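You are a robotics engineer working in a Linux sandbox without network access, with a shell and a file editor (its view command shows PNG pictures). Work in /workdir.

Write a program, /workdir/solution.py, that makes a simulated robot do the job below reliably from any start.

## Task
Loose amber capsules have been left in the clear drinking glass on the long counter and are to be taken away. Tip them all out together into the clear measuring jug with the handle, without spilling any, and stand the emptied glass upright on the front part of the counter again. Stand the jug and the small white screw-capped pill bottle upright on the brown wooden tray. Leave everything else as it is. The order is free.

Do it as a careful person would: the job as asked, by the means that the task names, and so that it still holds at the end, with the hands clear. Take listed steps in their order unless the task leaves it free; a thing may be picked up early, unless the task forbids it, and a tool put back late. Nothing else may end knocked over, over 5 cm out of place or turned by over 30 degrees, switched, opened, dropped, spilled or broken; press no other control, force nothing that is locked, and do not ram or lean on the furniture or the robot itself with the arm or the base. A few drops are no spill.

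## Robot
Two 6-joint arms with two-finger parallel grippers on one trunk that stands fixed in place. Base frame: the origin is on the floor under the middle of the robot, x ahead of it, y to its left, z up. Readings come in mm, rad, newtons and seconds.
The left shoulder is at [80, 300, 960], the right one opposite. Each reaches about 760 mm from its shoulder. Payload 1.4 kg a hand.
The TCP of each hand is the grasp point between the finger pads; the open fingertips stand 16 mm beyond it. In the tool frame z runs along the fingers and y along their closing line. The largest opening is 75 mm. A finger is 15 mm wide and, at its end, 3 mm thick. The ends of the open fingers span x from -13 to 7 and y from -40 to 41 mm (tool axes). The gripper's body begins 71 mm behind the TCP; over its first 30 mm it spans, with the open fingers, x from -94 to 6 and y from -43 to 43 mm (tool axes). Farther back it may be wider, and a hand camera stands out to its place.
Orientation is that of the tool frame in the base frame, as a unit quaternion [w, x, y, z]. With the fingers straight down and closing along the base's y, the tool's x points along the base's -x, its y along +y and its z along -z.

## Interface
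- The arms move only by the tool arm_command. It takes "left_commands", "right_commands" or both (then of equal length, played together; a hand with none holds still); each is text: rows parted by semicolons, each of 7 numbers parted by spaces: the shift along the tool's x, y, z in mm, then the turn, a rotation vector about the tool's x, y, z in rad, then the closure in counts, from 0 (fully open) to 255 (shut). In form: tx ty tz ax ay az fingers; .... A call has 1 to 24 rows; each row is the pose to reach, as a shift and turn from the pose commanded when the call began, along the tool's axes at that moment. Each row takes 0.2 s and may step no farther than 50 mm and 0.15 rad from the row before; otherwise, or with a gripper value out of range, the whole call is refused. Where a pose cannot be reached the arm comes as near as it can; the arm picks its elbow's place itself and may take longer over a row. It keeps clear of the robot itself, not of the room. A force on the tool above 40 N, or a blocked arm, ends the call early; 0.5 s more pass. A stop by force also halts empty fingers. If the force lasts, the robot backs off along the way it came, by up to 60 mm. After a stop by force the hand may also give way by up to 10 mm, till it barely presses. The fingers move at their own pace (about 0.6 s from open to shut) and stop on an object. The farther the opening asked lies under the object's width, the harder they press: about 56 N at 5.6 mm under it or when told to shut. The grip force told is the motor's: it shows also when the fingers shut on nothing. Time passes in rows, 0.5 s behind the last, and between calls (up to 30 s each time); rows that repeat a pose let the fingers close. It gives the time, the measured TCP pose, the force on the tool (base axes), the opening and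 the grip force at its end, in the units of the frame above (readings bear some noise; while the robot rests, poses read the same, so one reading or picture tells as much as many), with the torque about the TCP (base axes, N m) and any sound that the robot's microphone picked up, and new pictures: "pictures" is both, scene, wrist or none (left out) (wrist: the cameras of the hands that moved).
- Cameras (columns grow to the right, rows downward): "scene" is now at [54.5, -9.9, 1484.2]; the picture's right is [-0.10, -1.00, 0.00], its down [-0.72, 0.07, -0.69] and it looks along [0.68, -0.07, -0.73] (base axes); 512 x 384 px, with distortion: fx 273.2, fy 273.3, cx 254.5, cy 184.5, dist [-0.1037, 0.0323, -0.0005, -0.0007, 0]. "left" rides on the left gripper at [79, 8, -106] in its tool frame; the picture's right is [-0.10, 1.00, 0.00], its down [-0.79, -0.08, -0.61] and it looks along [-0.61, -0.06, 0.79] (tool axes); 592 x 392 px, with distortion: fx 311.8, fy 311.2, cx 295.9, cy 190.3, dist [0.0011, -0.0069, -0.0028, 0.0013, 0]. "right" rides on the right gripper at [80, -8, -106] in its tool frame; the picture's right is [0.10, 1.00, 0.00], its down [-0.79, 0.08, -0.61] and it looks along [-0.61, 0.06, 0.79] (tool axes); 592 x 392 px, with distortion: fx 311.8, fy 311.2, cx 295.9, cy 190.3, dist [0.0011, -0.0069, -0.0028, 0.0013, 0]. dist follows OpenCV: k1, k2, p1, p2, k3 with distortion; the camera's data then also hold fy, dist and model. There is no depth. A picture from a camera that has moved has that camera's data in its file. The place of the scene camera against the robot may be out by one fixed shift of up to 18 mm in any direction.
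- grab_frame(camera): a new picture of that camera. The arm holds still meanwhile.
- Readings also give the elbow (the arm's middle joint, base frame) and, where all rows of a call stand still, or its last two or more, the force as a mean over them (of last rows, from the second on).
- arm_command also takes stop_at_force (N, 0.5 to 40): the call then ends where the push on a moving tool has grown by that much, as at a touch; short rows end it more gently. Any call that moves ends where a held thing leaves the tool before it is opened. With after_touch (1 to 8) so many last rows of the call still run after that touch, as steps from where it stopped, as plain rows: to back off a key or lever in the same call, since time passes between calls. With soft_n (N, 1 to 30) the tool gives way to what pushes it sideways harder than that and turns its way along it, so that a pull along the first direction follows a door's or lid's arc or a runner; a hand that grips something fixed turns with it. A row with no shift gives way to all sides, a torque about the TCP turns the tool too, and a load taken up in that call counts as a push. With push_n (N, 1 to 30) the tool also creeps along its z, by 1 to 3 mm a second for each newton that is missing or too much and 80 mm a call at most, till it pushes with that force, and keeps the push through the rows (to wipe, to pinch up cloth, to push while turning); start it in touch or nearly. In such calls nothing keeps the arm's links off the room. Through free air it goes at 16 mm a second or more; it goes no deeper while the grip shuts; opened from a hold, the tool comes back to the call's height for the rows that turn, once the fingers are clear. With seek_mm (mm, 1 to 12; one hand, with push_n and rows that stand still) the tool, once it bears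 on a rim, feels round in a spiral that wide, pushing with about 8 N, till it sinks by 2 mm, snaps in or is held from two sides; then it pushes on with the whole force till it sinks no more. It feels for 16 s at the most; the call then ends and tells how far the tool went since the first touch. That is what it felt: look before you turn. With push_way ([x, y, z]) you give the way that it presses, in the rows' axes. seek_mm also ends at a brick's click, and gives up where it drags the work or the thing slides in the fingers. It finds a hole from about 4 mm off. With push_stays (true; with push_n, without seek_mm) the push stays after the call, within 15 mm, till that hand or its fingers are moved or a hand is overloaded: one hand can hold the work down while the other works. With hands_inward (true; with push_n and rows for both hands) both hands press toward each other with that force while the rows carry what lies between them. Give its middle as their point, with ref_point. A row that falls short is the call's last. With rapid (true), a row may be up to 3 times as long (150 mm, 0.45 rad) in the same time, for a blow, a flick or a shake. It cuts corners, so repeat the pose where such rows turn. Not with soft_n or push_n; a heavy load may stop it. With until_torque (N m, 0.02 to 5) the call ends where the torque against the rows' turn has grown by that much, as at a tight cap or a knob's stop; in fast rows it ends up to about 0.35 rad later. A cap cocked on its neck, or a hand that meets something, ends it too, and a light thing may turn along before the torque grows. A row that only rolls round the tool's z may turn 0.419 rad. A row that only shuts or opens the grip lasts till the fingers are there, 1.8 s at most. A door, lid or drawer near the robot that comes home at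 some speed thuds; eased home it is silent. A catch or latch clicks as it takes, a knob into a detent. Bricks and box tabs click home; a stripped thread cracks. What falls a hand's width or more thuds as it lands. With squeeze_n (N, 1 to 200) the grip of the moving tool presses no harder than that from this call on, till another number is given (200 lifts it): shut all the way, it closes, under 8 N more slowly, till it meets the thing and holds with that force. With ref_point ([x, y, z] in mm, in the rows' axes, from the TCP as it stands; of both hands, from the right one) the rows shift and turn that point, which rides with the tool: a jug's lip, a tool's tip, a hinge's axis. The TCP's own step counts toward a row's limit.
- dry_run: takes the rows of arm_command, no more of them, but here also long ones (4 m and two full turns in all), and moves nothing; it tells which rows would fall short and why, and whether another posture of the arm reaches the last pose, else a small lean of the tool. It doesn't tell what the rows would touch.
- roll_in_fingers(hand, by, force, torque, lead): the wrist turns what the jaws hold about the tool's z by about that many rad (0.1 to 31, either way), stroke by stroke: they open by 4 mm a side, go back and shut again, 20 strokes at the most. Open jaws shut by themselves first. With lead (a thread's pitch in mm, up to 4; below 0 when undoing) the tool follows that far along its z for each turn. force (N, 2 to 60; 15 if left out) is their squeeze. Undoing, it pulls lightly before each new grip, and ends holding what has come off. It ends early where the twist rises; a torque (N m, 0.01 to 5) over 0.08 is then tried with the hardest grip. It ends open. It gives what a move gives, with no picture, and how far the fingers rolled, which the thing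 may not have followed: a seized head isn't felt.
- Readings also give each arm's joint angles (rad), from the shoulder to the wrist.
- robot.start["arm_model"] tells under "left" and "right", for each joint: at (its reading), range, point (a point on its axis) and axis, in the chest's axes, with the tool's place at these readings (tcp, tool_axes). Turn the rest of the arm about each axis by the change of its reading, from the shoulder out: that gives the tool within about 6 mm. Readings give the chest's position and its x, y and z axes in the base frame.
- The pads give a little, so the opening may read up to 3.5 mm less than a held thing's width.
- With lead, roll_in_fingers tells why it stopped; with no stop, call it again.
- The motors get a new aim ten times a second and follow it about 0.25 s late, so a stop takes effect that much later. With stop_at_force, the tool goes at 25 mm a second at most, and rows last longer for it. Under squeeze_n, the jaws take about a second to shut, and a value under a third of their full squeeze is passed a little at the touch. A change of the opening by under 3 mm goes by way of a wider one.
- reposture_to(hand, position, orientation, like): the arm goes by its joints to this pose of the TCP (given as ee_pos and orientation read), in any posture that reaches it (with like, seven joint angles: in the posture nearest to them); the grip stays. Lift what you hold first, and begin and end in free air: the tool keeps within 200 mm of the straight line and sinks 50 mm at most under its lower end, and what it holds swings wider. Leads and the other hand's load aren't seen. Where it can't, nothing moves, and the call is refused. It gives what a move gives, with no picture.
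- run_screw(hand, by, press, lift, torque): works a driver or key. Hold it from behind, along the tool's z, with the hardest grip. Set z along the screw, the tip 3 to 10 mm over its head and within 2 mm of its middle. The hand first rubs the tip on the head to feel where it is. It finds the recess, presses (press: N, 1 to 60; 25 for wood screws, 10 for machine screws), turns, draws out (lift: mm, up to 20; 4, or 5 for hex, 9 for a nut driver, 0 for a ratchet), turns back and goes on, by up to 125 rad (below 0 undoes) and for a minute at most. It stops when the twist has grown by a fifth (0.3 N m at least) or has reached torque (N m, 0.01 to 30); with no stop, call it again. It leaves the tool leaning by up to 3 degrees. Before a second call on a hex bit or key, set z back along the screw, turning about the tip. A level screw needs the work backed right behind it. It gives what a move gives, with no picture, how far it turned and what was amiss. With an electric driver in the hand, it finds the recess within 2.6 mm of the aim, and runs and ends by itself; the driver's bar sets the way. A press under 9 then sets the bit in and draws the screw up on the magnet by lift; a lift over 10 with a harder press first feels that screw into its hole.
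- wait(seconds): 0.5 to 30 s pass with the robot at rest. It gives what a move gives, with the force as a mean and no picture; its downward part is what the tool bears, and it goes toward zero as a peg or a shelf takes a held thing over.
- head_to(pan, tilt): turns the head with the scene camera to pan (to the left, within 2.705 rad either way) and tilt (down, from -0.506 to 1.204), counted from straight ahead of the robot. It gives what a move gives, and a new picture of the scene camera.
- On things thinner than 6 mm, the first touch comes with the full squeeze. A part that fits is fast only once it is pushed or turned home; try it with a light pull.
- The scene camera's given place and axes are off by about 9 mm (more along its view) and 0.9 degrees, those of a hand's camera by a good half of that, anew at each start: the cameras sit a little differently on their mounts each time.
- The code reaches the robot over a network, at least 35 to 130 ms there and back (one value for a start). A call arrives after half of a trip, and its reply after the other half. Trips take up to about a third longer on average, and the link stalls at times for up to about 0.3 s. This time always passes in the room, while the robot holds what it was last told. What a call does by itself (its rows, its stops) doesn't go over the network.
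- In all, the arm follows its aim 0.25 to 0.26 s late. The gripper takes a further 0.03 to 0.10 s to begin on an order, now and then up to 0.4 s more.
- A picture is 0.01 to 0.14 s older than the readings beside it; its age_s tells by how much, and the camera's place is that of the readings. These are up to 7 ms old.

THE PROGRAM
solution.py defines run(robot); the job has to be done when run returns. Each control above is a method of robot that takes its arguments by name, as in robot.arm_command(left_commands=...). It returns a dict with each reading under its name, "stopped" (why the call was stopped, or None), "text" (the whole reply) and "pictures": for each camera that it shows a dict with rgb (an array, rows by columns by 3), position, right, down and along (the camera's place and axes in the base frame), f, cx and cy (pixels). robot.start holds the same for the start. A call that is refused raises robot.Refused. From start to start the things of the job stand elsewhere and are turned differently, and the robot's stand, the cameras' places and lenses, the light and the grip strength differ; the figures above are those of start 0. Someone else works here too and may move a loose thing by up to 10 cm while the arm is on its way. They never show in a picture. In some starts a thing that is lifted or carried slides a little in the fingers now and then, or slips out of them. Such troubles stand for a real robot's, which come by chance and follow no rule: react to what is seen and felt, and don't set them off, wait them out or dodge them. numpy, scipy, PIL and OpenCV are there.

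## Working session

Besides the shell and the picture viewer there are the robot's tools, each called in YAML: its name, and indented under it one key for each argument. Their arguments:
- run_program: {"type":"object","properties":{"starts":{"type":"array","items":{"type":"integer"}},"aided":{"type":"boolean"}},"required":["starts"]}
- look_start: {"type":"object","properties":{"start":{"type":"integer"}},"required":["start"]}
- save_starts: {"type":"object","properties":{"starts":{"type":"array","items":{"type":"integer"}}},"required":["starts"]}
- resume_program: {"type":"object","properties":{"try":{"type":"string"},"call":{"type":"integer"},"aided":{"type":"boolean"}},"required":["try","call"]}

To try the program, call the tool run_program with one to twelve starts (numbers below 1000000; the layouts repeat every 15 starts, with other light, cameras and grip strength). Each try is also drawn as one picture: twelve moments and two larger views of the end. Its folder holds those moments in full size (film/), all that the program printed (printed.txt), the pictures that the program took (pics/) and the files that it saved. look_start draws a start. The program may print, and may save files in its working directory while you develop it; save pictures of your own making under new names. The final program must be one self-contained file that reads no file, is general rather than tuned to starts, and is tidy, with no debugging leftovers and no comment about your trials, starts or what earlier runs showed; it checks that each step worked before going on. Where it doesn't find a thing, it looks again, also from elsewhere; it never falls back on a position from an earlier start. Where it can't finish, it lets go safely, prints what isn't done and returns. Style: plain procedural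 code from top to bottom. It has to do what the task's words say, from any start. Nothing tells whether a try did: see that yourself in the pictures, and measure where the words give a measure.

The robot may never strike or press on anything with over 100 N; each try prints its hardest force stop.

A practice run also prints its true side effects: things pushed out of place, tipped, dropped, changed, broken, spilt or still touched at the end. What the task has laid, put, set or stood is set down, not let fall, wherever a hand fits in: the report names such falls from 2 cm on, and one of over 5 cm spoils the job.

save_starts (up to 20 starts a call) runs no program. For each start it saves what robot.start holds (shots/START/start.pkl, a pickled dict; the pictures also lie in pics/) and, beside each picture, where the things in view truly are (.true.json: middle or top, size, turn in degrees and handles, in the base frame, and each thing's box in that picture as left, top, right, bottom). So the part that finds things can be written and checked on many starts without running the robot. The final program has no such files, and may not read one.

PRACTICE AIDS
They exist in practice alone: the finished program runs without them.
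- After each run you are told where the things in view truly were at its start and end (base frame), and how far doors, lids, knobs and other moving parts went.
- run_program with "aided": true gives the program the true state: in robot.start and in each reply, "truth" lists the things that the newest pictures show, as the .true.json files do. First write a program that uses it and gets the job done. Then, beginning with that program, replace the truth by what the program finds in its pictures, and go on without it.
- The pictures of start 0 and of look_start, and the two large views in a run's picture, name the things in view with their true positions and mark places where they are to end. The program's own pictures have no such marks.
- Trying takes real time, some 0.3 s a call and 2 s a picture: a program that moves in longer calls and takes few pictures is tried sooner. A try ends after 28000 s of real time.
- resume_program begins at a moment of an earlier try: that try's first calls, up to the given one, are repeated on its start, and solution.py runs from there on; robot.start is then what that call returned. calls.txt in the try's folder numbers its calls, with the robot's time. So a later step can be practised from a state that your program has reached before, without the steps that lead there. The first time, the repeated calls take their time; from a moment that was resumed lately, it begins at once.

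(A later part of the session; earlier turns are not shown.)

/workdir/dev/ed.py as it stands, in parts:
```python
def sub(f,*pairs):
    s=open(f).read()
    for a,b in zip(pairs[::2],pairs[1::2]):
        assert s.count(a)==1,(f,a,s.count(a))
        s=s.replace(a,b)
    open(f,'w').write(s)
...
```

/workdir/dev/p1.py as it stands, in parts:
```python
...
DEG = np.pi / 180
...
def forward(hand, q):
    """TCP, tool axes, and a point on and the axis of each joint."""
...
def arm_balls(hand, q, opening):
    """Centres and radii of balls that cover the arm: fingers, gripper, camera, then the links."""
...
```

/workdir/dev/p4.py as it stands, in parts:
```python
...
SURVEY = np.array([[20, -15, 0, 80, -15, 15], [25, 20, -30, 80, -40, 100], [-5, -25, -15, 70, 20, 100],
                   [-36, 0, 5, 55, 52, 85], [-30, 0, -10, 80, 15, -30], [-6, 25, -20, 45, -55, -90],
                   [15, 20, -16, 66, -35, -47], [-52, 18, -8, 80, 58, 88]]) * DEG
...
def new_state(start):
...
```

```bash
cd /workdir; sed -n 1,330p dev/p4.py
```

```text
# ---------------------------------------------------------------- the things, and looking for them

COUNTER_HEIGHT = 860.0
SEARCH_AREA = [340, -520], [740, 600]
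SURVEY = np.array([[20, -15, 0, 80, -15, 15], [25, 20, -30, 80, -40, 100], [-5, -25, -15, 70, 20, 100],
                   [-36, 0, 5, 55, 52, 85], [-30, 0, -10, 80, 15, -30], [-6, 25, -20, 45, -55, -90],
                   [15, 20, -16, 66, -35, -47], [-52, 18, -8, 80, 58, 88]]) * DEG
SURVEY_STOPS = [(k, k) for k in range(6)] + [(6, 6), (7, 6), (6, 7)]


def new_hold(merit, pitch, tcp, lean=0.0):
    """A way to hold a thing: its foot and axes in the tool's axes. The TCP is given as ahead, left and up."""
    R = turn(0, lean * DEG) @ facing(0.0, pitch * DEG)
    return SimpleNamespace(merit=merit, foot=-np.array(tcp, float) @ R, axes=R.T)


def new_thing(name, shape, side, least, **more):
    """A round thing. Least is the agreement from which it counts as seen."""
    heights = np.linspace(0, side[0][-1], 4)
    hull = np.vstack([ring(z, r, 14)[:, :3] for z, r in zip(heights, np.interp(heights, *side))])
    posts = [(0, max(side[1]), side[0][-1])] + more.pop("posts", [])
    hull = np.vstack([hull] + [[[out + np.sign(out) * r, 0, z] for z in (50, 100, tall)] for out, r, tall in posts[1:]])
    return SimpleNamespace(name=name, shape=shape, least=least, hull=hull, posts=posts, pose=None, hand=None,
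                           sure=False, liked=None, **more)


def new_state(start):
    state = SimpleNamespace(reply=start, views=[], poured=False, counter=np.array([400, 0, COUNTER_HEIGHT, 0, 0, 0]))
    state.mounts = {hand: nominal_mount(start, hand) for hand in SIDE}
    state.errors = {hand: np.zeros(12) for hand in SIDE}
    state.widest = {hand: start[hand + "_opening"] for hand in SIDE}
    state.aim, state.goal = ({hand: read_joints(start, hand) for hand in SIDE} for _ in range(2))
    state.sag, state.way = ({hand: np.zeros(6) for hand in SIDE} for _ in range(2))
    state.closure = {hand: 0 for hand in SIDE}
    state.glass = new_thing("glass", FULL_GLASS, GLASS_SIDE, 0.13, opening=75, widths=(60, 74.5), standoff=[-80, 0, 12],
                            holds=[new_hold(merit, pitch, [-9, 0, 43]) for merit, pitch in ((0, 31), (-0.3, 36), (-0.8, 43))])
    state.bottle = new_thing("bottle", BOTTLE, BOTTLE_SIDE, 0.15, opening=75, widths=(38, 56), standoff=[-65, 0, 30],
                             holds=[new_hold(merit, pitch, [-3, 0, 47])
                                    for merit, pitch in ((-0.5, 31), (-0.2, 38), (0, 46), (-0.2, 56))])
    state.jug = new_thing("jug", JUG, JUG_SIDE, 0.12, opening=48, widths=(0.6, 12), standoff=[-40, 0, 70],
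                          posts=[(72, 14, 146), (HANDLE_OUT, 13, 146), (-58, 14, 145)],
                          holds=[new_hold(merit, pitch, [4, 56 * side, 123], -3.7 * side) for side in (1, -1)
                                 for merit, pitch in ((-0.6, 28), (-0.2, 37), (0, 46), (0, 56))])
    state.tray = SimpleNamespace(name="tray", shape=TRAY, least=0.35, hull=TRAY.lines[::4, :3], pose=None, hand=None,
                                 sure=False)
    return state


def standing(state):
    return [thing for thing in (state.tray, state.jug, state.bottle, state.glass) if thing.hand is None]


def pose_points(pose, points):
    return pose[:3] + points @ pose_axes(pose).T


def snap(robot, state, hand):
    return new_view(hand, robot.grab_frame(camera=hand)["pictures"][hand], state.reply)


def photograph(robot, state, hands):
    return [prepare(state, snap(robot, state, hand)) for hand in hands]


def survey(robot, state):
    """Look over the counter from high above with both hands, and calibrate the arms from it."""
    follow(robot, state, {hand: straight(hand, q, shifted(hand, q, 100 * UP)) for hand, q in state.goal.items()})
    for hand in SIDE:
        state.aim[hand] = state.goal[hand] = np.array([0, -15, 5, 80, 0, 0]) * DEG
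        p, R = forward(hand, state.aim[hand])[:2]
        state.reply = robot.reposture_to(hand=hand, position=p.tolist(),
                                         orientation=np.roll(Rotation.from_matrix(R).as_quat(), 1).tolist())
    views = []
    for stops, change in ((SURVEY_STOPS, 0), (SURVEY_STOPS[::-1], np.array([5, -4, -4, -3, -4, -10]) * DEG)):
        for stop in stops:
            goals = {hand: (SURVEY[k] + change) * MIRROR[hand] for hand, k in zip(SIDE, stop)}
            paths = {hand: swing(state.goal[hand], q) for hand, q in goals.items() if np.abs(q - state.goal[hand]).max() > 0.01}
            follow(robot, state, paths)
            views += [snap(robot, state, hand) for hand in paths if not any(
                view.hand == hand and np.abs(read_joints(view.reply, hand) - goals[hand]).max() < 0.04 for view in views)]
        if calibrate(state, views):
            break
    else:
        raise Trouble("the arms can't be calibrated from the pictures")
    for hand in SIDE:
        state.goal[hand] = state.goal[hand] + state.errors[hand][:6] + bend(hand, state.goal[hand])
    views = [prepare(state, view) for view in views]
    state.lookouts = {view.hand: lookouts(state, view) for view in views[:2]}
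    pose = search(TRAY, views, *SEARCH_AREA, COUNTER_HEIGHT)[0]
    state.tray.pose = refine(TRAY, views, pose, upright_steps(TRAY, 3, 4))[0]
    state.counter = search(COUNTER_EDGE, views, [260, 0], [560, 0], state.tray.pose[2])[0]
    state.counter[1:3] = 0, state.tray.pose[2]
    for thing in (state.jug, state.bottle, state.glass):
        thing.pose = search(thing.shape, views, *SEARCH_AREA, state.counter[2])[0]
    state.views = views


def lookouts(state, view):
    """A stock of postures to look from, with the camera's place and axes in each."""
    q = np.random.default_rng(0).uniform([-70, -35, -45, -10, -65, -105], [40, 50, 40, 82, 65, 105], (60000, 6))
    q = q * DEG * MIRROR[view.hand]
    p, R = forward(view.hand, q)[:2]
    place, axes = mount(state, view.hand)
    keep = (p[:, 2] > COUNTER_HEIGHT + 130) & (p[:, 0] > 230) & (p[:, 2] < COUNTER_HEIGHT + 430)
    clear = cv2.erode(view.edges[0][..., 2], np.ones((21, 21)))
    return SimpleNamespace(q=q[keep], place=(p + R @ place)[keep], axes=(R @ axes)[keep], clear=clear, view=view)


def go_and_watch(robot, state, hand, points, others=None, earlier=()):
    """Bring a free hand to where it sees the points well, from another side than the earlier views.

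    Others are the postures that the other arm will take meanwhile, the one for the picture first."""
    stock, middle = state.lookouts[hand], points.mean(0)
    others = state.goal[OTHER[hand]][None] if others is None else others
    points = points[::1 + len(points) // 16]
    local = (points - stock.place[:, None]) @ stock.axes
    away = stock.place - middle
    merit = 4 * (sample(stock.clear, pixels(stock.view, local)) * (local[..., 2] > 0)).mean(1)
    merit += np.minimum(unit(away)[:, 2], 0.75) * 3.5 - np.abs(length(away) - 310) / 170
    merit -= 0.15 * np.abs(stock.q - state.goal[hand]).max(1)
    for view in earlier:
        merit -= 2 * np.maximum(0, 0.6 - length(unit(away) - unit(view.place - middle)))
    best = np.argsort(-merit)[:500]
    best = best[room_gap(state, *arm_balls(hand, stock.q[best], 75)) > 40]
    best = best[arm_gap(hand, stock.q[best], np.vstack([others, state.goal[OTHER[hand]]])) > 55] if len(best) else best
    centres, radii = arm_balls(OTHER[hand], others[0], 75)
    rays, to_balls = points - stock.place[best, None], centres - stock.place[best, None]
    along = np.clip(unit(rays) @ np.swapaxes(to_balls, 1, 2), 0, length(rays)[..., None])
    hidden = ((to_balls ** 2).sum(-1)[:, None] - along ** 2 < radii ** 2).any(-1).mean(-1)
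    for k in best[np.argsort(4 * hidden - merit[best])[:4]]:
        path = route(state, hand, stock.q[k])
        if path is not None:
            follow(robot, state, {hand: path})
            return True
    return False


def find_handle(state, views):
    yaw = np.arange(0, 360, 3) * DEG
    poses = np.c_[state.jug.pose[:3] + HANDLE_OUT * turn(2, yaw)[..., 0], 0 * yaw, 0 * yaw, yaw]
    scores = agreement(HANDLE, views, poses, 2.0)[0]
    best = scores.argmax()
    sure = scores[best] > scores[np.cos(yaw - yaw[best]) < 0.9].max() + 0.04
    if sure:
        state.jug.pose[5] = yaw[best]
    note("handle", yaw[best] / DEG, scores[best], scores[np.cos(yaw - yaw[best]) < 0.9].max())
    return sure


def floor_under(state, point):
    on_tray = (np.abs(in_frame(state.tray.pose, point)[:2]) < TRAY_HALF).all()
    return state.counter[2] + TRAY_FLOOR * on_tray


def update(state, thing, views, reach=125):
    """Find a standing thing again, where it was or nearby. Returns how many pictures' worth show it."""
    pose, score, seen = refine(thing.shape, views, thing.pose, upright_steps(thing.shape, 3, 1.5))
    if seen < 0.4:
        return 0
    if score < 1.6 * thing.least or not thing.sure:
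        height = state.counter[2] if thing is state.tray else floor_under(state, pose[:3])
        other = search(thing.shape, views, pose[:2] - reach, pose[:2] + reach, height)
        note("     other", other[0][:3] - pose[:3], other[1], other[2])
        free = all(length(other[0][:2] - t.pose[:2]) > 50 for t in standing(state) if t not in (thing, state.tray))
        if free and other[1] > 1.3 * score + 0.02:
            pose, score, seen = other
    note("  ", thing.name, pose[:3] - thing.pose[:3], score, seen)
    if score < thing.least and seen < 0.8:
        return 0
    if score < thing.least or length(pose[:2] - thing.pose[:2]) > 14:
        thing.sure = False
    if score >= thing.least:
        thing.pose = pose if thing is state.tray else np.r_[pose[:5], thing.pose[5]]
    return seen * (score >= thing.least)


def notice(state, views, *needed):
    """Update all standing things from new pictures. The needed ones must be seen where they were."""
    state.views = views
    for thing in standing(state):
        if not update(state, thing, views) and thing in needed:
            thing.sure = False
    for thing in needed:
        if not thing.sure:
            raise Trouble(f"the {thing.name} isn't seen where it was")


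def look_for(robot, state, thing):
    """Make sure where a thing stands, with more pictures from other sides until it is clear."""
    free = [hand for hand in SIDE if not held_by(state, hand)]
    for attempt in range(8):
        if state.views:
            seen = update(state, thing, state.views, 125 if attempt < 4 else 400)
            if seen > 1.3 and (thing is not state.jug or find_handle(state, state.views) or attempt >= 4):
                note("found", thing.name, thing.pose[:3], thing.pose[5] / DEG)
                thing.sure = True
                return
        points = pose_points(thing.pose, thing.hull * (1 if attempt < 3 else [2, 2, 1]))
        hand = max(free, key=lambda hand: SIDE[hand] * (thing.pose[1] + 170 * (-1) ** attempt))
        if go_and_watch(robot, state, hand, points, earlier=state.views):
            state.views = state.views[-5:] + photograph(robot, state, [hand])
    raise Trouble(f"the {thing.name} isn't seen standing upright")


def look_round(robot, state):
    """Look for all things whose places are in doubt."""
    for thing in standing(state):
        if not thing.sure:
            look_for(robot, state, thing)


# ---------------------------------------------------------------- picking up and setting down

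HEADINGS = np.arange(-60, 61, 10) * DEG
LIFT = 45.0


def stance_angles(hand, thing, hold, foot, heading):
    """Joint angles with the thing held upright on its foot, halfway back, stood off, and lifted."""
    up = hold.axes[:, 2]
    ahead = unit(UP - up[2] * up)
    R = turn(2, heading) @ np.array([ahead, np.cross(up, ahead), up])
    back = turn(2, heading) @ np.array(thing.standoff, float)
    shifts = np.stack([0 * back, 0.5 * back, back, 0 * back + LIFT * UP], -2)
    return inverse(hand, (foot - R @ hold.foot)[..., None, :] + shifts, R[..., None, :, :])


def best_stance(state, hand, thing, hold, spots=None, heading=None):
    """The best heading to pick a thing up with or, given spots (x, y, z, merit), to set it down with."""
    picking = spots is None
    spots = np.repeat(np.r_[thing.pose[:3], 0][None] if picking else spots, len(HEADINGS), 0)
    offsets = np.resize(HEADINGS, len(spots))
    headings = offsets + np.arctan2(spots[:, 1] - 300 * SIDE[hand], spots[:, 0] - 60)
    if heading is not None:
        headings = heading + offsets / 4
    q = stance_angles(hand, thing, hold, spots[:, :3], headings)
    room = slack(q).min(1)
    fit = np.flatnonzero(room > 3 * DEG)
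    if not len(fit):
        return None
    scene = state if picking else imagined(state, thing, hand=hand)
    gap = room_gap(scene, *arm_balls(hand, q[fit], thing.opening), grasped=thing).min(1)
    if not picking:
        resting = shifted(hand, q[fit, 0], 12 * UP)
        gap = np.minimum(gap, 2 * load_gap(scene, hand, resting, thing, hold))
    merit = (spots[fit, 3] - np.maximum(0, 2 - room[fit] / (7 * DEG)) - np.maximum(0, 3 - gap / 7)
             - np.abs(offsets[fit]) - 100 * (gap < 5))
    k = fit[merit.argmax()]
    if merit.max() < -50:
        return None
    return SimpleNamespace(hand=hand, hold=hold, foot=spots[k, :3], heading=headings[k], q=q[k], merit=merit.max())


def imagined(state, thing, **changes):
    """The state as it would be if one thing were different."""
    return SimpleNamespace(**{**vars(state), thing.name: SimpleNamespace(**{**vars(thing), **changes})})


def hold_at(thing, hand, q):
    p, R = forward(hand, q)[:2]
    return SimpleNamespace(foot=(thing.pose[:3] - p) @ R, axes=R.T @ pose_axes(thing.pose))


def tray_spots(state, thing):
    room = TRAY_HALF[0] - TRAY_WALL - thing.posts[0][1] - 12
    along = np.linspace(-room, room, 11)
    return np.c_[pose_points(state.tray.pose, np.c_[along, 0 * along, 0 * along + TRAY_FLOOR]), 0 * along]


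def counter_spots(state, thing, liked):
    """Spots on the front part of the counter, best near the liked one and away from the other things."""
    x, y = np.meshgrid(np.arange(75, 196, 30), np.arange(-150, 451, 40))
    spots = pose_points(state.counter, np.c_[x.ravel(), y.ravel(), 0 * x.ravel()])
    gap = room_gap(imagined(state, thing, hand="left"), spots[:, None] + 32 * UP, 0.0, floor=False)
    off_tray = (np.abs(in_frame(state.tray.pose, spots)[:, :2]) - TRAY_HALF).max(1)
    merit = -length(spots[:, :2] - liked[:2]) / 120 - np.maximum(0, 130 - gap) / 40
    spots = np.c_[spots, merit][np.minimum(gap, off_tray) > thing.posts[0][1] + 25]
    return spots[np.argsort(-spots[:, 3])[:24]]


def pose_in_hand(state, thing, q=None):
    p, R = tool_pose(state, thing.hand) if q is None else forward(thing.hand, q)[:2]
    return np.r_[p + R @ thing.hold.foot, Rotation.from_matrix(R @ thing.hold.axes).as_euler("XYZ")]


def watch_with_both(robot, state, hand, points, postures):
    """Take the working hand to the first of its postures, and the other one to where it sees the points.

    Returns the hands whose pictures are of use."""
    travel(robot, state, hand, postures[0])
    if go_and_watch(robot, state, OTHER[hand], points, postures):
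        return [hand, OTHER[hand]]
    park(robot, state, OTHER[hand])
    return [hand]


def check_grip(state, thing):
    width = state.reply[thing.hand + "_opening"]
    if not thing.widths[0] < width < thing.widths[1]:
        raise Trouble(f"the {thing.name} isn't in the fingers, which are {width} mm apart")


def measure_hold(state, thing, views):
    """See how a thing sits in the fingers, in which it may have slid or swung."""
    check_grip(state, thing)
    p, R = tool_pose(state, thing.hand)
    pose = pose_in_hand(state, thing)
    across = unit(R[:, 1] * [1, 1, 0])
    ahead = np.cross(across, UP)
    steps = np.array([np.r_[way, 0, 0, 0] for way in (4 * ahead, 1.5 * across, 4 * UP)]
                     + [np.r_[np.cross(axis, pose[:3] - p), axis] for axis in (4 * DEG * across, 1.5 * DEG * ahead)])
    fits = [refine(thing.shape, views, pose, steps * wide, 9) for wide in (0.5, 1, 2.5)]
    found, score, seen = max(zip(fits, (1.15, 1.08, 1)), key=lambda pair: pair[0][1] * pair[1])[0]
    note("hold", thing.name, (found[:3] - pose[:3]) @ np.array([ahead, across, UP]).T, found[3:5] / DEG, [f[1] for f in fits], seen)
    if score > 0.7 * thing.least:
        thing.hold = SimpleNamespace(foot=(found[:3] - p) @ R, axes=R.T @ pose_axes(found))


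def pick_up(robot, state, thing, plan):
    hand = plan.hand
    note("pick", thing.name, hand, plan.heading / DEG, plan.q[0] / DEG, plan.merit)
    inward = -turn(2, plan.heading)[:, 0]
    above = [shifted(hand, plan.q[2], 120 * UP + back * inward) for back in (0, 40, 80, 120) if thing is not state.jug]
    above = [q for q in above if slack(q) > 0.03 and room_gap(state, *arm_balls(hand, q, 75)) > 20][:1]
    hands = watch_with_both(robot, state, hand, pose_points(thing.pose, thing.hull), np.array(above + list(plan.q[[2, 1, 0, 3]])))
    if above:
        notice(state, photograph(robot, state, hands[-1:]), thing)
        travel(robot, state, hand, plan.q[2])
```

```bash
cd /workdir; sed -n '331,$p' dev/p4.py; cat dev/wrap.py; cat dev/t21.py; cat dev/ld.py; cat dev/ed.py; cat dev/t16.py
```

```text
    settle(robot, state, hand)
    views = photograph(robot, state, hands)
    notice(state, views, thing)
    if thing is not state.jug:
        thing.pose = refine(thing.shape, views[:1], thing.pose, np.r_[2 * np.cross(inward, UP), 0, 0, 0][None])[0]
    q = stance_angles(hand, thing, plan.hold, thing.pose[:3], plan.heading)
    note("  final", thing.pose[:3], thing.pose[:3] - plan.foot)
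    if slack(q).min() <= 0 or room_gap(state, *arm_balls(hand, q, thing.opening), grasped=thing).min() < 0:
        raise Trouble(f"the way to the {thing.name} is no longer clear")
    state.views, thing.sure = [], False
    if thing.opening < 75:
        set_fingers(robot, state, hand, thing.opening)
    for goal in q[1::-1]:
        slide(robot, state, hand, goal)
        settle(robot, state, hand, (3, 1.2, 3))
        note("  miss", (tool_pose(state, hand)[0] - forward(hand, goal)[0]) @ turn(2, plan.heading))
    thing.hand, thing.hold = hand, hold_at(thing, hand, q[0])
    set_fingers(robot, state, hand, 0)
    note("  width", state.reply[hand + "_opening"], state.reply[hand + "_grasp_force"])
    check_grip(state, thing)
    slide(robot, state, hand, q[3], 40.0)
    note("  width", state.reply[hand + "_opening"], state.reply[hand + "_grasp_force"])
    check_grip(state, thing)


def let_go(robot, state, thing):
    """Open the fingers and draw the hand back from the thing."""
    hand = thing.hand
    thing.pose = pose_in_hand(state, thing) * [1, 1, 1, 0, 0, 1]
    thing.pose[2], thing.hand = floor_under(state, thing.pose[:3]), None
    state.views = []
    set_fingers(robot, state, hand, thing.opening)
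    ahead = forward(hand, state.goal[hand])[1][:, 2]
    back = turn(2, np.arctan2(ahead[1], ahead[0])) @ thing.standoff
    slide(robot, state, hand, shifted(hand, state.goal[hand], back), 60.0)
    if thing.opening < 75:
        set_fingers(robot, state, hand, 75)


def set_down(robot, state, thing):
    hand = thing.hand
    plan = best_stance(state, hand, thing, thing.hold, spots_for(state, thing))
    if plan is None:
        raise Trouble(f"there is no room within reach for the {thing.name}")
    note("put", thing.name, hand, plan.foot, plan.heading / DEG, plan.q[0] / DEG, plan.merit)
    onto_tray = plan.foot[2] > state.counter[2] + TRAY_FLOOR / 2
    points = np.vstack([plan.foot + thing.hull[:14] * 1.6, pose_points(pose_in_hand(state, thing, plan.q[3]), thing.hull[::2])])
    views = photograph(robot, state, watch_with_both(robot, state, hand, points, plan.q[[3, 0, 1, 2]]))
    measure_hold(state, thing, views)
    notice(state, views, *[state.tray] * int(onto_tray))
    spots = spots_for(state, thing)
    plan = best_stance(state, hand, thing, thing.hold, spots[length(spots[:, :3] - plan.foot) < 15], plan.heading)
    if plan is None:
        raise Trouble(f"the spot for the {thing.name} is no longer free")
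    slide(robot, state, hand, plan.q[3])
    settle(robot, state, hand)
    slide(robot, state, hand, shifted(hand, plan.q[0], 10 * UP), 40.0)
    settle(robot, state, hand)
    slide(robot, state, hand, shifted(hand, plan.q[0], -5 * UP), 18.0)
    note("  down", plan.foot, pose_in_hand(state, thing)[:3] - plan.foot, state.reply[hand + "_wrist_force"])
    let_go(robot, state, thing)


# ---------------------------------------------------------------- pouring

TILTS = np.array([0, 20, 40, 55, 70, 82, 94, 106, 118, 128]) * DEG


def pour_postures(state, hand, hold, tilt):
    """Postures with the glass tilted that far and its lip as low over the jug as it can be, and their costs."""
    towards, spun = [a.ravel() * DEG for a in np.meshgrid(np.arange(0, 360, 10), np.arange(0, 360, 10))]
    axes = turn(2, towards) @ turn(1, tilt) @ turn(2, spun)
    R = axes @ hold.axes.T
    lip = hold.foot + (turn(2, -spun) @ [37, 0, 100]) @ hold.axes.T
    low_side = turn(2, -spun)[..., 0] @ hold.axes.T
    short = np.interp(tilt, [60 * DEG, 90 * DEG, 125 * DEG], [30, 24, 12])
    p = state.jug.pose[:3] + JUG_SIDE[0][-1] * UP - short * turn(2, towards)[..., 0] - apply(R, lip)
    # The capsules must leave over the side of the glass that is turned away from the gripper.
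    waiting = np.flatnonzero((tilt < 75 * DEG) | ((np.abs(low_side[:, 1]) < 0.78) & (low_side[:, 2] > 0)))
    scene = imagined(state, state.glass, hand=hand)
    postures, costs = [], []
    for height in (14, 22, 30, 40, 52) if tilt > 75 * DEG else 100 * np.cos(tilt) + np.array([18, 35, 60]):
        q = inverse(hand, p[waiting] + height * UP, R[waiting])
        waiting, q = waiting[slack(q) > 2 * DEG], q[slack(q) > 2 * DEG]
        if len(q):
            clear = np.minimum(room_gap(scene, *arm_balls(hand, q, 72)), load_gap(scene, hand, q, state.glass, hold)) > 9
            postures += list(q[clear])
            costs += list(height / 150 * (tilt > 75 * DEG) + np.maximum(0, 0.3 - slack(q[clear]) / (30 * DEG)))
            waiting = waiting[~clear]
    return np.array(postures).reshape(-1, 6), np.array(costs)


def plan_pour(state, hand, hold):
    """One posture for each tilt, chosen so that the arm moves smoothly through them."""
    paths = total = None
    for tilt in TILTS:
        q, cost = pour_postures(state, hand, hold, tilt)
        if not len(q):
            return None, np.inf
        if paths is None:
            paths, total = q[:, None], cost + 0.3 * length(q[:, 4:])
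            continue
        steps = cdist(paths[:, -1] * [2, 2, 2, 1, 1, 1], q * [2, 2, 2, 1, 1, 1])
        totals = total[:, None] + 2 * steps ** 2 + 100 * (steps > 0.75)
        paths, total = np.concatenate([paths[totals.argmin(0)], q[:, None]], 1), totals.min(0) + cost
    return (paths[total.argmin()], total.min()) if total.min() < 100 else (None, np.inf)


def capsules_in(pose, views):
    """How much of the floor of an upright vessel looks amber in all pictures, and in how many it is seen."""
    points = pose_points(pose, np.vstack([ring(17, r, n)[:, :3] for r, n in ((0, 1), (7, 6), (14, 12), (21, 18))]))
    found = np.array([sample(view.colours, project(view, points)[None])[0] for view in views])
    amber = np.where(found[..., 3] > 0.5, found[..., 0], 1).min(0) * (found[..., 3] > 0.5).any(0)
    return amber.sum(), found[..., 3].mean(1).sum()


def pour(robot, state):
    """Tip the held glass out into the jug, if the arm can do so from where the jug stands."""
    glass, jug, hand = state.glass, state.jug, state.glass.hand
    path = plan_pour(state, hand, glass.hold)[0]
    if path is None:
        return
    points = np.vstack([pose_points(jug.pose, jug.hull), pose_points(pose_in_hand(state, glass, path[0]), glass.hull[::2])])
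    hands = watch_with_both(robot, state, hand, points, path)
    views = photograph(robot, state, hands)
    measure_hold(state, glass, views)
    notice(state, views, jug)
    path = plan_pour(state, hand, glass.hold)[0]
    if path is None or arm_gap(hand, path, state.goal[OTHER[hand]][None]).min() < 25:
        raise Trouble("the way for tipping the glass has changed")
    note("pour", jug.pose[:3], path[[0, 4, -1]].ravel() / DEG)
    legs = [swing(a, b) for a, b in zip(path, path[1:])]
    travel(robot, state, hand, path[0])
    follow(robot, state, {hand: np.vstack(legs[:4])}, 130.0)
    try:
        settle(robot, state, hand, (4, 4, 4))
        check_grip(state, glass)
        notice(state, photograph(robot, state, hands), jug)
    except Trouble:
        follow(robot, state, {hand: np.vstack(legs[:4])[::-1]}, 130.0)
        raise
    follow(robot, state, {hand: np.vstack(legs[4:])}, 60.0)
    robot.wait(seconds=0.5)
    follow(robot, state, {hand: np.vstack(legs)[::-1]}, 170.0)
    views = photograph(robot, state, hands)
    left = capsules_in(pose_in_hand(state, glass), views)
    note("left in glass", left)
    if left[0] < 1.5:
        state.poured, glass.shape = True, GLASS


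# ---------------------------------------------------------------- the job

def is_on_tray(state, thing):
    inside = TRAY_HALF - TRAY_WALL - np.abs(in_frame(state.tray.pose, thing.pose[:3])[:2])
    return inside.min() > thing.shape.flank[0, 1] - 5


def is_in_place(state, thing):
    if thing is state.glass:
        return state.poured and 45 < in_frame(state.counter, thing.pose[:3])[0] < 235
    return is_on_tray(state, thing)


def spots_for(state, thing):
    """Where a thing may go next: on the tray if its time has come, else on the counter."""
    spots = counter_spots(state, thing, thing.liked)
    if thing is state.glass or not state.poured:
        return spots
    on_tray = tray_spots(state, thing) + [0, 0, 0, 15]
    if thing is state.jug and not is_on_tray(state, state.bottle):
        for spot in on_tray:
            scene = imagined(state, thing, hand=None, pose=np.r_[spot[:3], 0, 0, 0], posts=[(0, 100, 145)])
            puts = {hand: best_stance(scene, hand, state.bottle, state.bottle.holds[1], tray_spots(state, state.bottle))
                    for hand in SIDE}
            spot[3] += max([put.merit - (SIDE[hand] * state.bottle.pose[1] < 0) for hand, put in puts.items() if put], default=-8)
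    return np.vstack([on_tray, spots])


def plan_pick(state, thing):
    """The best pick-up after which the thing can be poured from or set down well."""
    spots, plans = spots_for(state, thing), []
    for hand in SIDE:
        for hold in thing.holds:
            pick = best_stance(state, hand, thing, hold)
            if pick and thing is state.glass and not state.poured:
                pick.merit += hold.merit - 0.5 * plan_pour(state, hand, hold)[1]
                plans += [pick] * int(np.isfinite(pick.merit))
            elif pick and (put := best_stance(state, hand, thing, hold_at(thing, hand, pick.q[0]), spots)):
                pick.merit += hold.merit + put.merit
                plans.append(pick)
    return max(plans, key=lambda plan: plan.merit, default=None)


def make_room(state, thing):
    """Another thing that can be moved so that this one can be dealt with, and how to pick that one up."""
    middle = pose_points(state.counter, np.array([115.0, 0, 0]))
    for other in (state.bottle, state.jug, state.glass):
        for side in (420, 20, 280, -100, 150) if other is not thing and not is_on_tray(state, other) else ():
            other.liked = middle + [0, side, 0]
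            spots = counter_spots(state, other, other.liked)
            if len(spots) and plan_pick(imagined(state, other, pose=np.r_[spots[0, :3], other.pose[3:]]), thing):
                if plan := plan_pick(state, other):
                    return other, plan
    thing.sure = False
    raise Trouble(f"the {thing.name} can't be reached")


def next_step(robot, state):
    """Deal with one thing. Returns True once all are seen in their places."""
    things = state.glass, state.jug, state.bottle
    thing = next((thing for thing in things if thing.hand), None)
    if thing and not thing.widths[0] < state.reply[thing.hand + "_opening"] < thing.widths[1]:
        let_go(robot, state, thing)
        thing = None
    look_round(robot, state)
    if thing is None:
        thing = next((thing for thing in things if not is_in_place(state, thing)), None)
        if thing is None:
            return True
        between_arms = pose_points(state.counter, np.array([105.0, 0, 0]))
        thing.liked = thing.pose[:3] if thing is state.glass else between_arms
        plan = plan_pick(state, thing)
        if plan is None:
            thing, plan = make_room(state, thing)
        pick_up(robot, state, thing, plan)
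    for attempt in range(2):
        if thing is state.glass and not state.poured:
            pour(robot, state)
    set_down(robot, state, thing)
    return False


def run(robot):
    state = new_state(robot.start)
    survey(robot, state)
    note("counter", state.counter, [state.errors[hand][:6] / DEG for hand in SIDE])
    keep(state)
    for step in range(12):
        try:
            if next_step(robot, state):
                print("All done.")
                break
        except (Trouble, robot.Refused) as trouble:
            print("Trying again:", trouble)
            note("TROUBLE", trouble)
    for hand in SIDE:
        park(robot, state, hand)


# ---- development harness ----
_run = run
LOG = []
def run(robot):
    import pickle, threading, os, sys, traceback, time
    log = LOG
    class Rec:
        start = robot.start
        Refused = robot.Refused
        def __getattr__(self, name):
            def call(**kw):
                r = getattr(robot, name)(**kw)
                log.append((name, kw, r))
                return r
            return call
    def dump():
        pickle.dump((robot.start, log, globals().get('TRACE')), open('log.pkl', 'wb'))
    def bark():
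        print('WATCHDOG'); sys.stdout.flush(); dump(); os._exit(3)
    t = threading.Timer(2400, bark); t.daemon = True; t.start()
    t0 = time.time()
    try:
        _run(Rec())
    finally:
        t.cancel(); dump(); print('real %.0f s, cpu %.0f s' % (time.time() - t0, time.process_time()))
def note(*a):
    import time
    np.set_printoptions(precision=1, suppress=True, linewidth=200)
    f = lambda x: '%.2f' % x if isinstance(x, (float, np.floating)) else '[' + ' '.join(map(f, x)) + ']' if isinstance(x, (list, tuple)) else str(x)
    with open('notes.txt', 'a') as out: print('#%d' % len(LOG), *map(f, a), file=out)
def keep(state):
    global TRACE
    TRACE = dict(errors=state.errors, counter=state.counter)
from t16 import *
pl=pr=np.array([0,-15,5,80,0,0])*DEG
for ch,stops in((0,SURVEY_STOPS),(np.array([5, -4, -4, -3, -4, -10]) * DEG,SURVEY_STOPS[::-1])):
  for a,b in stops:
    l=SURVEY[a]+ch;r=(SURVEY[b]+ch)*MIRROR['right'];s=np.linspace(0,1,25)[:,None];L=pl+s*(l-pl);R=pr+s*(r-pr);pl,pr=l,r
    gap=min(arm_gap('left',L[k:k+1],R[k:k+1])[0] for k in range(25));c,rad=arm_balls('left',L,75);c2,_=arm_balls('right',R,75)
    print(a,b,'gap %.0f lowest %.0f'%(gap,min((c[:,:36,2]-rad[:36]).min(),(c2[:,:36,2]-rad[:36]).min())),end='; ')
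print()
for s in range(15):
    S=scene(s);S.glass.liked=S.glass.pose[:3];S.jug.liked=S.bottle.liked=np.array([S.counter[0]+105,0,0]);t=time.time()
    print(s,'G',d(plan_pick(S,S.glass)),end=' ');S.poured=True
    j=plan_pick(S,S.jug);h=hold_at(S.jug,j.hand,j.q[0]);put=best_stance(S,j.hand,S.jug,h,spots_for(S,S.jug));print('J',d(j),'->',put.foot[:2].round(),end=' ')
    S.jug.hand,S.jug.hold=j.hand,h;S.jug.pose=pose_in_hand(S,S.jug,put.q[0]);S.jug.hand=None
    b=plan_pick(S,S.bottle);print('B',d(b),'%.1fs'%(time.time()-t))
import pickle,time,sys,glob
def load(parts):
    g=sys._getframe(1).f_globals
    src=''.join(open(f'/workdir/dev/p{k}.py').read() for k in parts)
    exec(compile(src,'sol','exec'),g)
    g['np'].set_printoptions(precision=2,suppress=True,linewidth=170)
def heat(m,x0,y0,step,k):
    import numpy as np,cv2
    im=cv2.applyColorMap((np.clip(m/m.max(),0,1)*255).astype(np.uint8)[::-1],cv2.COLORMAP_INFERNO)
    im=cv2.resize(im,None,fx=k*step,fy=k*step,interpolation=cv2.INTER_LINEAR);H,W=im.shape[:2]
    for x in range(-200,400,10):
        u=int((x-x0+step/2)*k)
        if 0<=u<W: im[::4,u]=200;cv2.putText(im,str(x),(u+1,H-3),0,.35,(255,255,255))
    for y in range(-200,400,10):
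        v=H-1-int((y-y0+step/2)*k)
        if 0<=v<H: im[v,::4]=200;cv2.putText(im,str(y),(0,v),0,.35,(255,255,255))
    cv2.putText(im,'%.2f'%m.max(),(W-40,12),0,.4,(0,255,0));return im
def row(ims):
    import numpy as np
    H=max(i.shape[0] for i in ims);return np.hstack([np.pad(i,((H-i.shape[0],0),(0,4),(0,0))) for i in ims])
def crop(g,v,shape,pose,size=300,contrast=1.0,draw=True,centre=50,span=95):
    import numpy as np,cv2
    c=pose[:3]+g['pose_axes'](pose)[:,2]*centre;uv=g['project'](v,c);loc=(c-v.place)@v.axes;h=span*v.focal[0]/max(loc[2],30);k=size/2/h
    M=np.array([[k,0,size/2-k*uv[0]],[0,k,size/2-k*uv[1]]])
    im=cv2.warpAffine(v.rgb,M,(size,size),flags=cv2.INTER_CUBIC).astype(np.float32)
    if contrast!=1: m=np.median(im.reshape(-1,3),0);im=(im-m)*contrast+150
    im=np.clip(im,0,255).astype(np.uint8)
    if draw:
        P,T,ok=g['outline'](shape,v,pose[None,:3],g['pose_axes'](pose[None]))
        for p in g['pixels'](v,P[0][ok[0]]): cv2.circle(im,tuple(np.clip((p@M[:,:2].T+M[:,2])*8,-1e6,1e6).astype(int)),7,(255,0,0),-1,cv2.LINE_AA,3)
    return im[::-1,::-1].copy()
def sheet(ims,cols,name='/workdir/tmp/m.png'):
    import numpy as np,cv2
    ims=list(ims)+[0*ims[0]]*(-len(ims)%cols)
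    cv2.imwrite(name,np.vstack([np.hstack(ims[k:k+cols]) for k in range(0,len(ims),cols)])[...,::-1])
def replay(g,run):
    """state and views of a logged try; view.call is the call number"""
    import numpy as np
    st,log,T=pickle.load(open(f'/workdir/runs/{run}/log.pkl','rb'))
    S=g['new_state'](st);V=[];r=st
    if T: S.errors=T['errors'];S.counter=T['counter']
    for k,(n,kw,x) in enumerate(log):
        if 'time_s' in x and 'left_opening' in x: r={a:b for a,b in x.items() if a!='pictures'}
        for h in ('left','right'):
            if h in x.get('pictures',{}):
                v=g['new_view'](h,x['pictures'][h],r);v.call=k+1;v.place,v.axes=g['camera_pose'](S,h,r);V.append(v)
    return S,V,log
def label(im,t):
    import cv2
    im=im.copy();cv2.putText(im,t,(4,16),0,.55,(255,0,0),2);return im
def sub(f,*pairs):
    s=open(f).read()
    for a,b in zip(pairs[::2],pairs[1::2]):
        assert s.count(a)==1,(f,a,s.count(a))
        s=s.replace(a,b)
    open(f,'w').write(s)
def between(f,a,b,new):
    s=open(f).read();assert s.count(a)==1,(a,s.count(a));i=s.index(a);j=s.index(b,i) if b else len(s);open(f,'w').write(s[:i]+new+s[j:])
from ld import *
load('1234')
note=print
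lay=pickle.load(open('../tmp/lay.pkl','rb'))
st=pickle.load(open('../shots/0/start.pkl','rb'))
E={5:400,7:350,8:350,13:400}
def scene(s):
    S=new_state(st);L=lay[s]
    S.counter[0]=E.get(s) or L['counter front']['top'][0]-140
    for t,n in((S.glass,'tooth glass'),(S.bottle,'pill bottle'),(S.jug,'measuring jug'),(S.tray,'wooden tray')):
        t.pose=np.r_[L[n]['centre'][:2],860,0,0,L[n]['yaw']*DEG]
    S.jug.pose[:3]-=17*turn(2,S.jug.pose[5])[:,0]
    S.goal={h:PARK*MIRROR[h] for h in SIDE}
    return S
def d(p): return p and f"{p.hand[0]} hd{p.heading/DEG:.0f} pitch{np.degrees(np.arcsin(-p.hold.axes[2,2])):.0f} m{p.merit:.1f} @{p.foot[:2].round()}"
if __name__=='__main__':
  for s in range(15):
    S=scene(s);t=time.time()
    g=plan_glass(S);print(s,'glass',d(g),'%.1fs'%(time.time()-t))
    if g and s in(1,3,12): print(plan_pour(S,g.hand,g.hold)[0]/DEG)
    t=time.time();sp=jug_spots(S);j=plan_carry(S,S.jug,sp)
    if j:
        h=hold_at(S.jug,j.hand,j.q[0]);put=best_stance(S,j.hand,S.jug,h,sp);print('   jug',d(j),'->',d(put),'%.1fs'%(time.time()-t))
        S.jug.hand,S.jug.hold=j.hand,h;S.jug.pose=pose_in_hand(S,S.jug,put.q[0]);S.jug.hand=None
    b=plan_carry(S,S.bottle,tray_spots(S,S.bottle));print('   bottle',d(b))
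```

```bash
cd /workdir/dev; cat > t22.py <<'E'
from t16 import *
def low(q):
    c,r=arm_balls('left',q[None]*DEG,75);return (c[0,:36,2]-r[:36]).min()
def cam(q):
    S=new_state(st);p,R=forward('left',q*DEG)[:2];pl,ax=S.mounts['left'];c=p+R@pl;a=(R@ax)[:,2]
    return c.round(),(c+a*(860-c[2])/a[2]).round()[:2]
for q in list(SURVEY/DEG)+[[15,16,-22,70,-35,-47],[15,14,-22,72,-35,-47],[-52,8,-16,82,58,88],[-52,6,-14,80,58,88],[-52,10,-20,84,58,88]]:
    q=np.array(q,float);print(q,'%.0f'%low(q),*cam(q))
E
python3 t22.py
```

```text
[ 20. -15.   0.  80. -15.  15.] 1085 [ 171.  364. 1158.] [849. 283.]
[ 25.  20. -30.  80. -40. 100.] 1067 [ 432.  533. 1134.] [ 772. -381.]
[ -5. -25. -15.  70.  20. 100.] 1250 [ 220.  420. 1383.] [822. 127.]
[-36.   0.   5.  55.  52.  85.] 1077 [ 354.  239. 1249.] [599. 202.]
[-30.   0. -10.  80.  15. -30.] 1071 [ 211.  169. 1150.] [762. 173.]
[ -6.  25. -20.  45. -55. -90.] 1066 [ 425.  141. 1227.] [757. -54.]
[ 15.  20. -16.  66. -35. -47.] 1022 [ 377.  277. 1150.] [698. 308.]
[-52.  18.  -8.  80.  58.  88.] 1051 [ 371.   91. 1227.] [469. 187.]
[ 15.  16. -22.  70. -35. -47.] 1073 [ 359.  272. 1193.] [813. 322.]
[ 15.  14. -22.  72. -35. -47.] 1084 [ 348.  269. 1204.] [816. 320.]
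[-52.   8. -16.  82.  58.  88.] 1131 [ 333.  140. 1315.] [537. 160.]
[-52.   6. -14.  80.  58.  88.] 1132 [ 327.  147. 1316.] [544. 155.]
[-52.  10. -20.  84.  58.  88.] 1138 [ 336.  135. 1322.] [544. 156.]
```

View /workdir/start0/pics/000_scene.png

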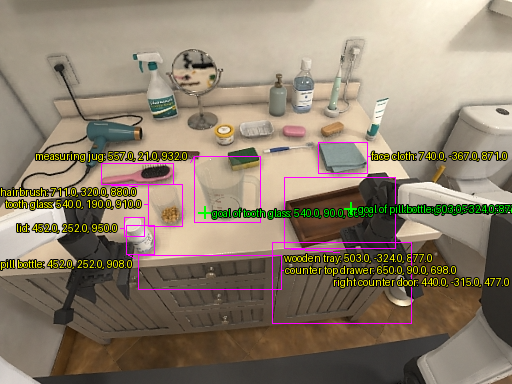

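```bash
cd /workdir/dev; python3 - <<'E'
from ed import *
sub('p4.py','[15, 20, -16, 66, -35, -47], [-52, 18, -8, 80, 58, 88]]','[15, 13, -18, 70, -35, -47], [-52, 8, -14, 80, 58, 88]]')
E
timeout 100 python3 t21.py | head -3
```

```text
0 0 gap 469 lowest 1061; 1 1 gap 477 lowest 1067; 2 2 gap 483 lowest 1067; 3 3 gap 87 lowest 1077; 4 4 gap 87 lowest 1054; 5 5 gap 93 lowest 1049; 6 6 gap 148 lowest 1066; 7 6 gap 219 lowest 1042; 6 7 gap 219 lowest 1042; 6 7 gap 219 lowest 1072; 7 6 gap 266 lowest 1090; 6 6 gap 266 lowest 1090; 5 5 gap 221 lowest 1126; 4 4 gap 152 lowest 1102; 3 3 gap 161 lowest 1096; 2 2 gap 161 lowest 1122; 1 1 gap 494 lowest 1123; 0 0 gap 454 lowest 1123; 
0 G r hd36 pitch31 m-3.9 @[540. 190.] J r hd54 pitch37 m14.4 @[562.  37.] -> [ 520. -422.] B l hd-7 pitch38 m14.5 @[452. 252.] 3.5s
1 G l hd-13 pitch31 m-2.4 @[487. 202.] J r hd31 pitch46 m14.7 @[499.  79.] -> [ 453. -294.] B l hd8 pitch38 m14.3 @[561. 463.] 2.4s
```

```bash
cd /workdir/dev; python3 - <<'E'
from ed import *
sub('p4.py','[15, 13, -18, 70, -35, -47], [-52, 8, -14, 80, 58, 88]]','[15, 10, -18, 72, -35, -47], [-52, 4, -14, 80, 58, 88]]')
E
timeout 100 python3 t21.py | head -1; ./mk.sh; cat mk.sh
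```

```text
0 0 gap 469 lowest 1061; 1 1 gap 477 lowest 1067; 2 2 gap 483 lowest 1067; 3 3 gap 87 lowest 1077; 4 4 gap 87 lowest 1054; 5 5 gap 93 lowest 1049; 6 6 gap 148 lowest 1066; 7 6 gap 233 lowest 1060; 6 7 gap 233 lowest 1060; 6 7 gap 233 lowest 1088; 7 6 gap 279 lowest 1109; 6 6 gap 279 lowest 1109; 5 5 gap 221 lowest 1126; 4 4 gap 152 lowest 1102; 3 3 gap 161 lowest 1096; 2 2 gap 161 lowest 1122; 1 1 gap 494 lowest 1123; 0 0 gap 454 lowest 1123; 
1350 ../solution.py
#!/bin/sh
cd /workdir/dev; cat p1.py p2.py p3.py p4.py wrap.py > ../solution.py; python3 -m py_compile ../solution.py && wc -l ../solution.py
```

run_program:
  starts: [3,4,5,7]

```text
start 3: the program ran to its end; ended at 129 s after 56 calls; force stops 0; side effects: tumbler is still touched; picture: runs/007_start3/film.png
truly, at the start (base frame, mm): tooth glass middle [592.0, 204.0, 910.0], turned -149.0 degrees; measuring jug middle [535.0, 34.0, 932.0], turned -167.0 degrees; counter front top [590.0, 140.0, 860.0], turned -90.0 degrees; wooden tray middle [589.0, -255.0, 877.0], turned -87.0 degrees; pill bottle middle [620.0, 440.0, 908.0], turned -30.0 degrees; lid middle [620.0, 440.0, 950.0], turned -30.0 degrees; hairbrush middle [761.0, 370.0, 880.0], turned -85.0 degrees; counter top drawer middle [700.0, 140.0, 698.0], slid to 0.0 (shut 0.0, open 430.0); face cloth middle [790.0, -317.0, 871.0]; right counter door middle [490.0, -265.0, 477.0], turned to 0.0 degrees (shut 0.0, open 100.0)
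truly, at the end (base frame, mm): tooth glass middle [248.0, 385.0, 1127.0], turned -111.0 degrees; measuring jug middle [535.0, 34.0, 932.0], turned -167.0 degrees; counter front top [590.0, 140.0, 860.0], turned -90.0 degrees; wooden tray middle [589.0, -255.0, 877.0], turned -87.0 degrees; pill bottle middle [620.0, 440.0, 908.0], turned -30.0 degrees; lid middle [620.0, 440.0, 950.0], turned -30.0 degrees
truly, parts that move: counter top drawer slides from 0 (shut) to 430 (open) mm: 0 at the start, 0 to 0 on the way, 0 at the end; right counter door turns from 0 (shut) to 100 (open) degrees: 0 at the start, 0 to 0 on the way, 0 at the end
Trying again: a move fell short
Trying again: a move fell short
Trying again: a move fell short
Trying again: a move fell short
Trying again: a move fell short
Trying again: a move fell short
Trying again: a move fell short
Trying again: a move fell short
Trying again: a move fell short
Trying again: a move fell short
Trying again: a move fell short
Trying again: a move fell short
real 347 s, cpu 85 s

start 4: the program crashed; ended at 447 s after 247 calls; force stops 0; side effects: tumbler is still touched; picture: runs/007_start4/film.png
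truly, at the start (base frame, mm): tooth glass middle [589.0, 173.0, 910.0], turned -149.0 degrees; measuring jug middle [552.0, 29.0, 932.0], turned -171.0 degrees; wooden tray middle [567.0, -293.0, 877.0], turned 92.0 degrees; pill bottle middle [446.0, 377.0, 908.0], turned -138.0 degrees; lid middle [446.0, 377.0, 950.0], turned -138.0 degrees; face cloth middle [740.0, -367.0, 871.0]; hairbrush middle [711.0, 320.0, 880.0], turned -85.0 degrees; right counter door middle [440.0, -315.0, 477.0], turned to 0.0 degrees (shut 0.0, open 100.0); toothbrush middle [805.0, -195.0, 868.0], turned -84.0 degrees; sponge middle [750.0, -30.0, 876.0]; counter top drawer middle [650.0, 90.0, 698.0], slid to 0.0 (shut 0.0, open 430.0)
truly, at the end (base frame, mm): tooth glass middle [565.0, 138.0, 1028.0], turned -163.0 degrees; measuring jug middle [552.0, 29.0, 932.0], turned -171.0 degrees; counter front top [540.0, 90.0, 860.0], turned -90.0 degrees; wooden tray middle [567.0, -293.0, 877.0], turned 92.0 degrees; pill bottle middle [446.0, 377.0, 908.0], turned -138.0 degrees; lid middle [446.0, 377.0, 950.0], turned -138.0 degrees; hairbrush middle [711.0, 320.0, 880.0], turned -85.0 degrees; sponge middle [750.0, -30.0, 876.0]; comb middle [815.0, 210.0, 862.0], turned -98.0 degrees; counter top drawer middle [650.0, 90.0, 698.0], slid to 0.0 (shut 0.0, open 430.0); lid middle [875.0, 30.0, 908.0], turned -90.0 degrees; body butter jar middle [875.0, 30.0, 885.0], turned -90.0 degrees
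truly, parts that move: right counter door turns from 0 (shut) to 100 (open) degrees: 0 at the start, 0 to 0 on the way, 0 at the end; counter top drawer slides from 0 (shut) to 430 (open) mm: 0 at the start, 0 to 0 on the way, 0 at the end; hair dryer switch slides from 0 (shut) to 14 (open) mm: -0 at the start, -0 to -0 on the way, -0 at the end; counter middle drawer slides from 0 (shut) to 430 (open) mm: 0 at the start, 0 to 0 on the way, 0 at the end
Trying again: a move fell short
Trying again: a move fell short
Trying again: a move fell short
Trying again: a move fell short
Trying again: a move fell short
real 894 s, cpu 130 s
Traceback (most recent call last):
  File "solution.py", line 1340, in run
    _run(Rec())
    ~~~~^^^^^^^
  File "solution.py", line 1315, in run
    park(robot, state, hand)
    ~~~~^^^^^^^^^^^^^^^^^^^^
  File "solution.py", line 720, in park
    raise Trouble(f"the {hand} arm has no clear way back")
<run_path>.Trouble: the left arm has no clear way back

start 5: the program ran to its end; ended at 140 s after 61 calls; force stops 0; side effects: jug tipped; tumbler is still touched; picture: runs/007_start5/film.png
truly, at the start (base frame, mm): tooth glass middle [544.0, 208.0, 910.0], turned -145.0 degrees; measuring jug middle [554.0, 49.0, 932.0], turned -5.0 degrees; wooden tray middle [470.0, -305.0, 877.0], turned 85.0 degrees; pill bottle middle [546.0, 409.0, 908.0], turned -61.0 degrees; lid middle [546.0, 409.0, 950.0], turned -61.0 degrees; hairbrush middle [711.0, 320.0, 880.0], turned -85.0 degrees; counter top drawer middle [650.0, 90.0, 698.0], slid to 0.0 (shut 0.0, open 430.0); comb middle [815.0, 210.0, 862.0], turned -98.0 degrees; right counter door middle [440.0, -315.0, 477.0], turned to 0.0 degrees (shut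 0.0, open 100.0); face cloth middle [740.0, -367.0, 871.0]
truly, at the end (base frame, mm): tooth glass middle [213.0, 385.0, 1139.0], turned -108.0 degrees; measuring jug middle [618.0, -74.0, 908.0], turned 27.0 degrees; counter front top [540.0, 90.0, 860.0], turned -90.0 degrees; wooden tray middle [470.0, -305.0, 877.0], turned 85.0 degrees; pill bottle middle [546.0, 409.0, 908.0], turned -61.0 degrees; lid middle [546.0, 409.0, 950.0], turned -61.0 degrees
truly, parts that move: counter top drawer slides from 0 (shut) to 430 (open) mm: 0 at the start, 0 to 0 on the way, 0 at the end; right counter door turns from 0 (shut) to 100 (open) degrees: 0 at the start, 0 to 0 on the way, 0 at the end; hair dryer switch slides from 0 (shut) to 14 (open) mm: -0 at the start, -0 to -0 on the way, -0 at the end; counter middle drawer slides from 0 (shut) to 430 (open) mm: 0 at the start, 0 to 0 on the way, 0 at the end
Trying again: a move fell short
Trying again: a move fell short
Trying again: a move fell short
Trying again: a move fell short
Trying again: a move fell short
Trying again: a move fell short
Trying again: a move fell short
Trying again: a move fell short
Trying again: a move fell short
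Trying again: a move fell short
Trying again: a move fell short
Trying again: a move fell short
real 347 s, cpu 79 s

start 7: the program ran to its end; ended at 126 s after 56 calls; force stops 0; side effects: tumbler is still touched; picture: runs/007_start7/film.png
truly, at the start (base frame, mm): tooth glass middle [487.0, 139.0, 910.0], turned -3.0 degrees; measuring jug middle [506.0, 11.0, 932.0], turned 171.0 degrees; wooden tray middle [470.0, -305.0, 877.0], turned -74.0 degrees; pill bottle middle [431.0, 411.0, 908.0], turned 3.0 degrees; lid middle [431.0, 411.0, 950.0], turned 3.0 degrees; hairbrush middle [661.0, 320.0, 880.0], turned -85.0 degrees; counter top drawer middle [600.0, 90.0, 698.0], slid to 0.0 (shut 0.0, open 430.0); comb middle [765.0, 210.0, 862.0], turned -98.0 degrees; face cloth middle [690.0, -367.0, 871.0]; right counter door middle [390.0, -315.0, 477.0], turned to 0.0 degrees (shut 0.0, open 100.0); hair dryer switch middle [789.0, 486.0, 907.0], slid to -0.0 (shut 0.0, open 14.0); sponge middle [700.0, -30.0, 876.0]
truly, at the end (base frame, mm): tooth glass middle [230.0, 389.0, 1137.0], turned 46.0 degrees; measuring jug middle [511.0, 8.0, 932.0], turned 164.0 degrees; counter front top [490.0, 90.0, 860.0], turned -90.0 degrees; wooden tray middle [470.0, -305.0, 877.0], turned -74.0 degrees; pill bottle middle [431.0, 411.0, 908.0], turned 3.0 degrees; lid middle [431.0, 411.0, 950.0], turned 3.0 degrees
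truly, parts that move: counter top drawer slides from 0 (shut) to 430 (open) mm: 0 at the start, 0 to 0 on the way, 0 at the end; right counter door turns from 0 (shut) to 100 (open) degrees: 0 at the start, 0 to 0 on the way, 0 at the end; hair dryer switch slides from 0 (shut) to 14 (open) mm: -0 at the start, -0 to -0 on the way, -0 at the end; counter middle drawer slides from 0 (shut) to 430 (open) mm: 0 at the start, 0 to 0 on the way, 0 at the end; make-up mirror glass turns from -60 (shut) to 60 (open) degrees: -0 at the start, -0 to -0 on the way, -0 at the end
Trying again: a move fell short
Trying again: a move fell short
Trying again: a move fell short
Trying again: a move fell short
Trying again: a move fell short
Trying again: a move fell short
Trying again: a move fell short
Trying again: a move fell short
Trying again: a move fell short
Trying again: a move fell short
Trying again: a move fell short
Trying again: a move fell short
real 345 s, cpu 87 s
```

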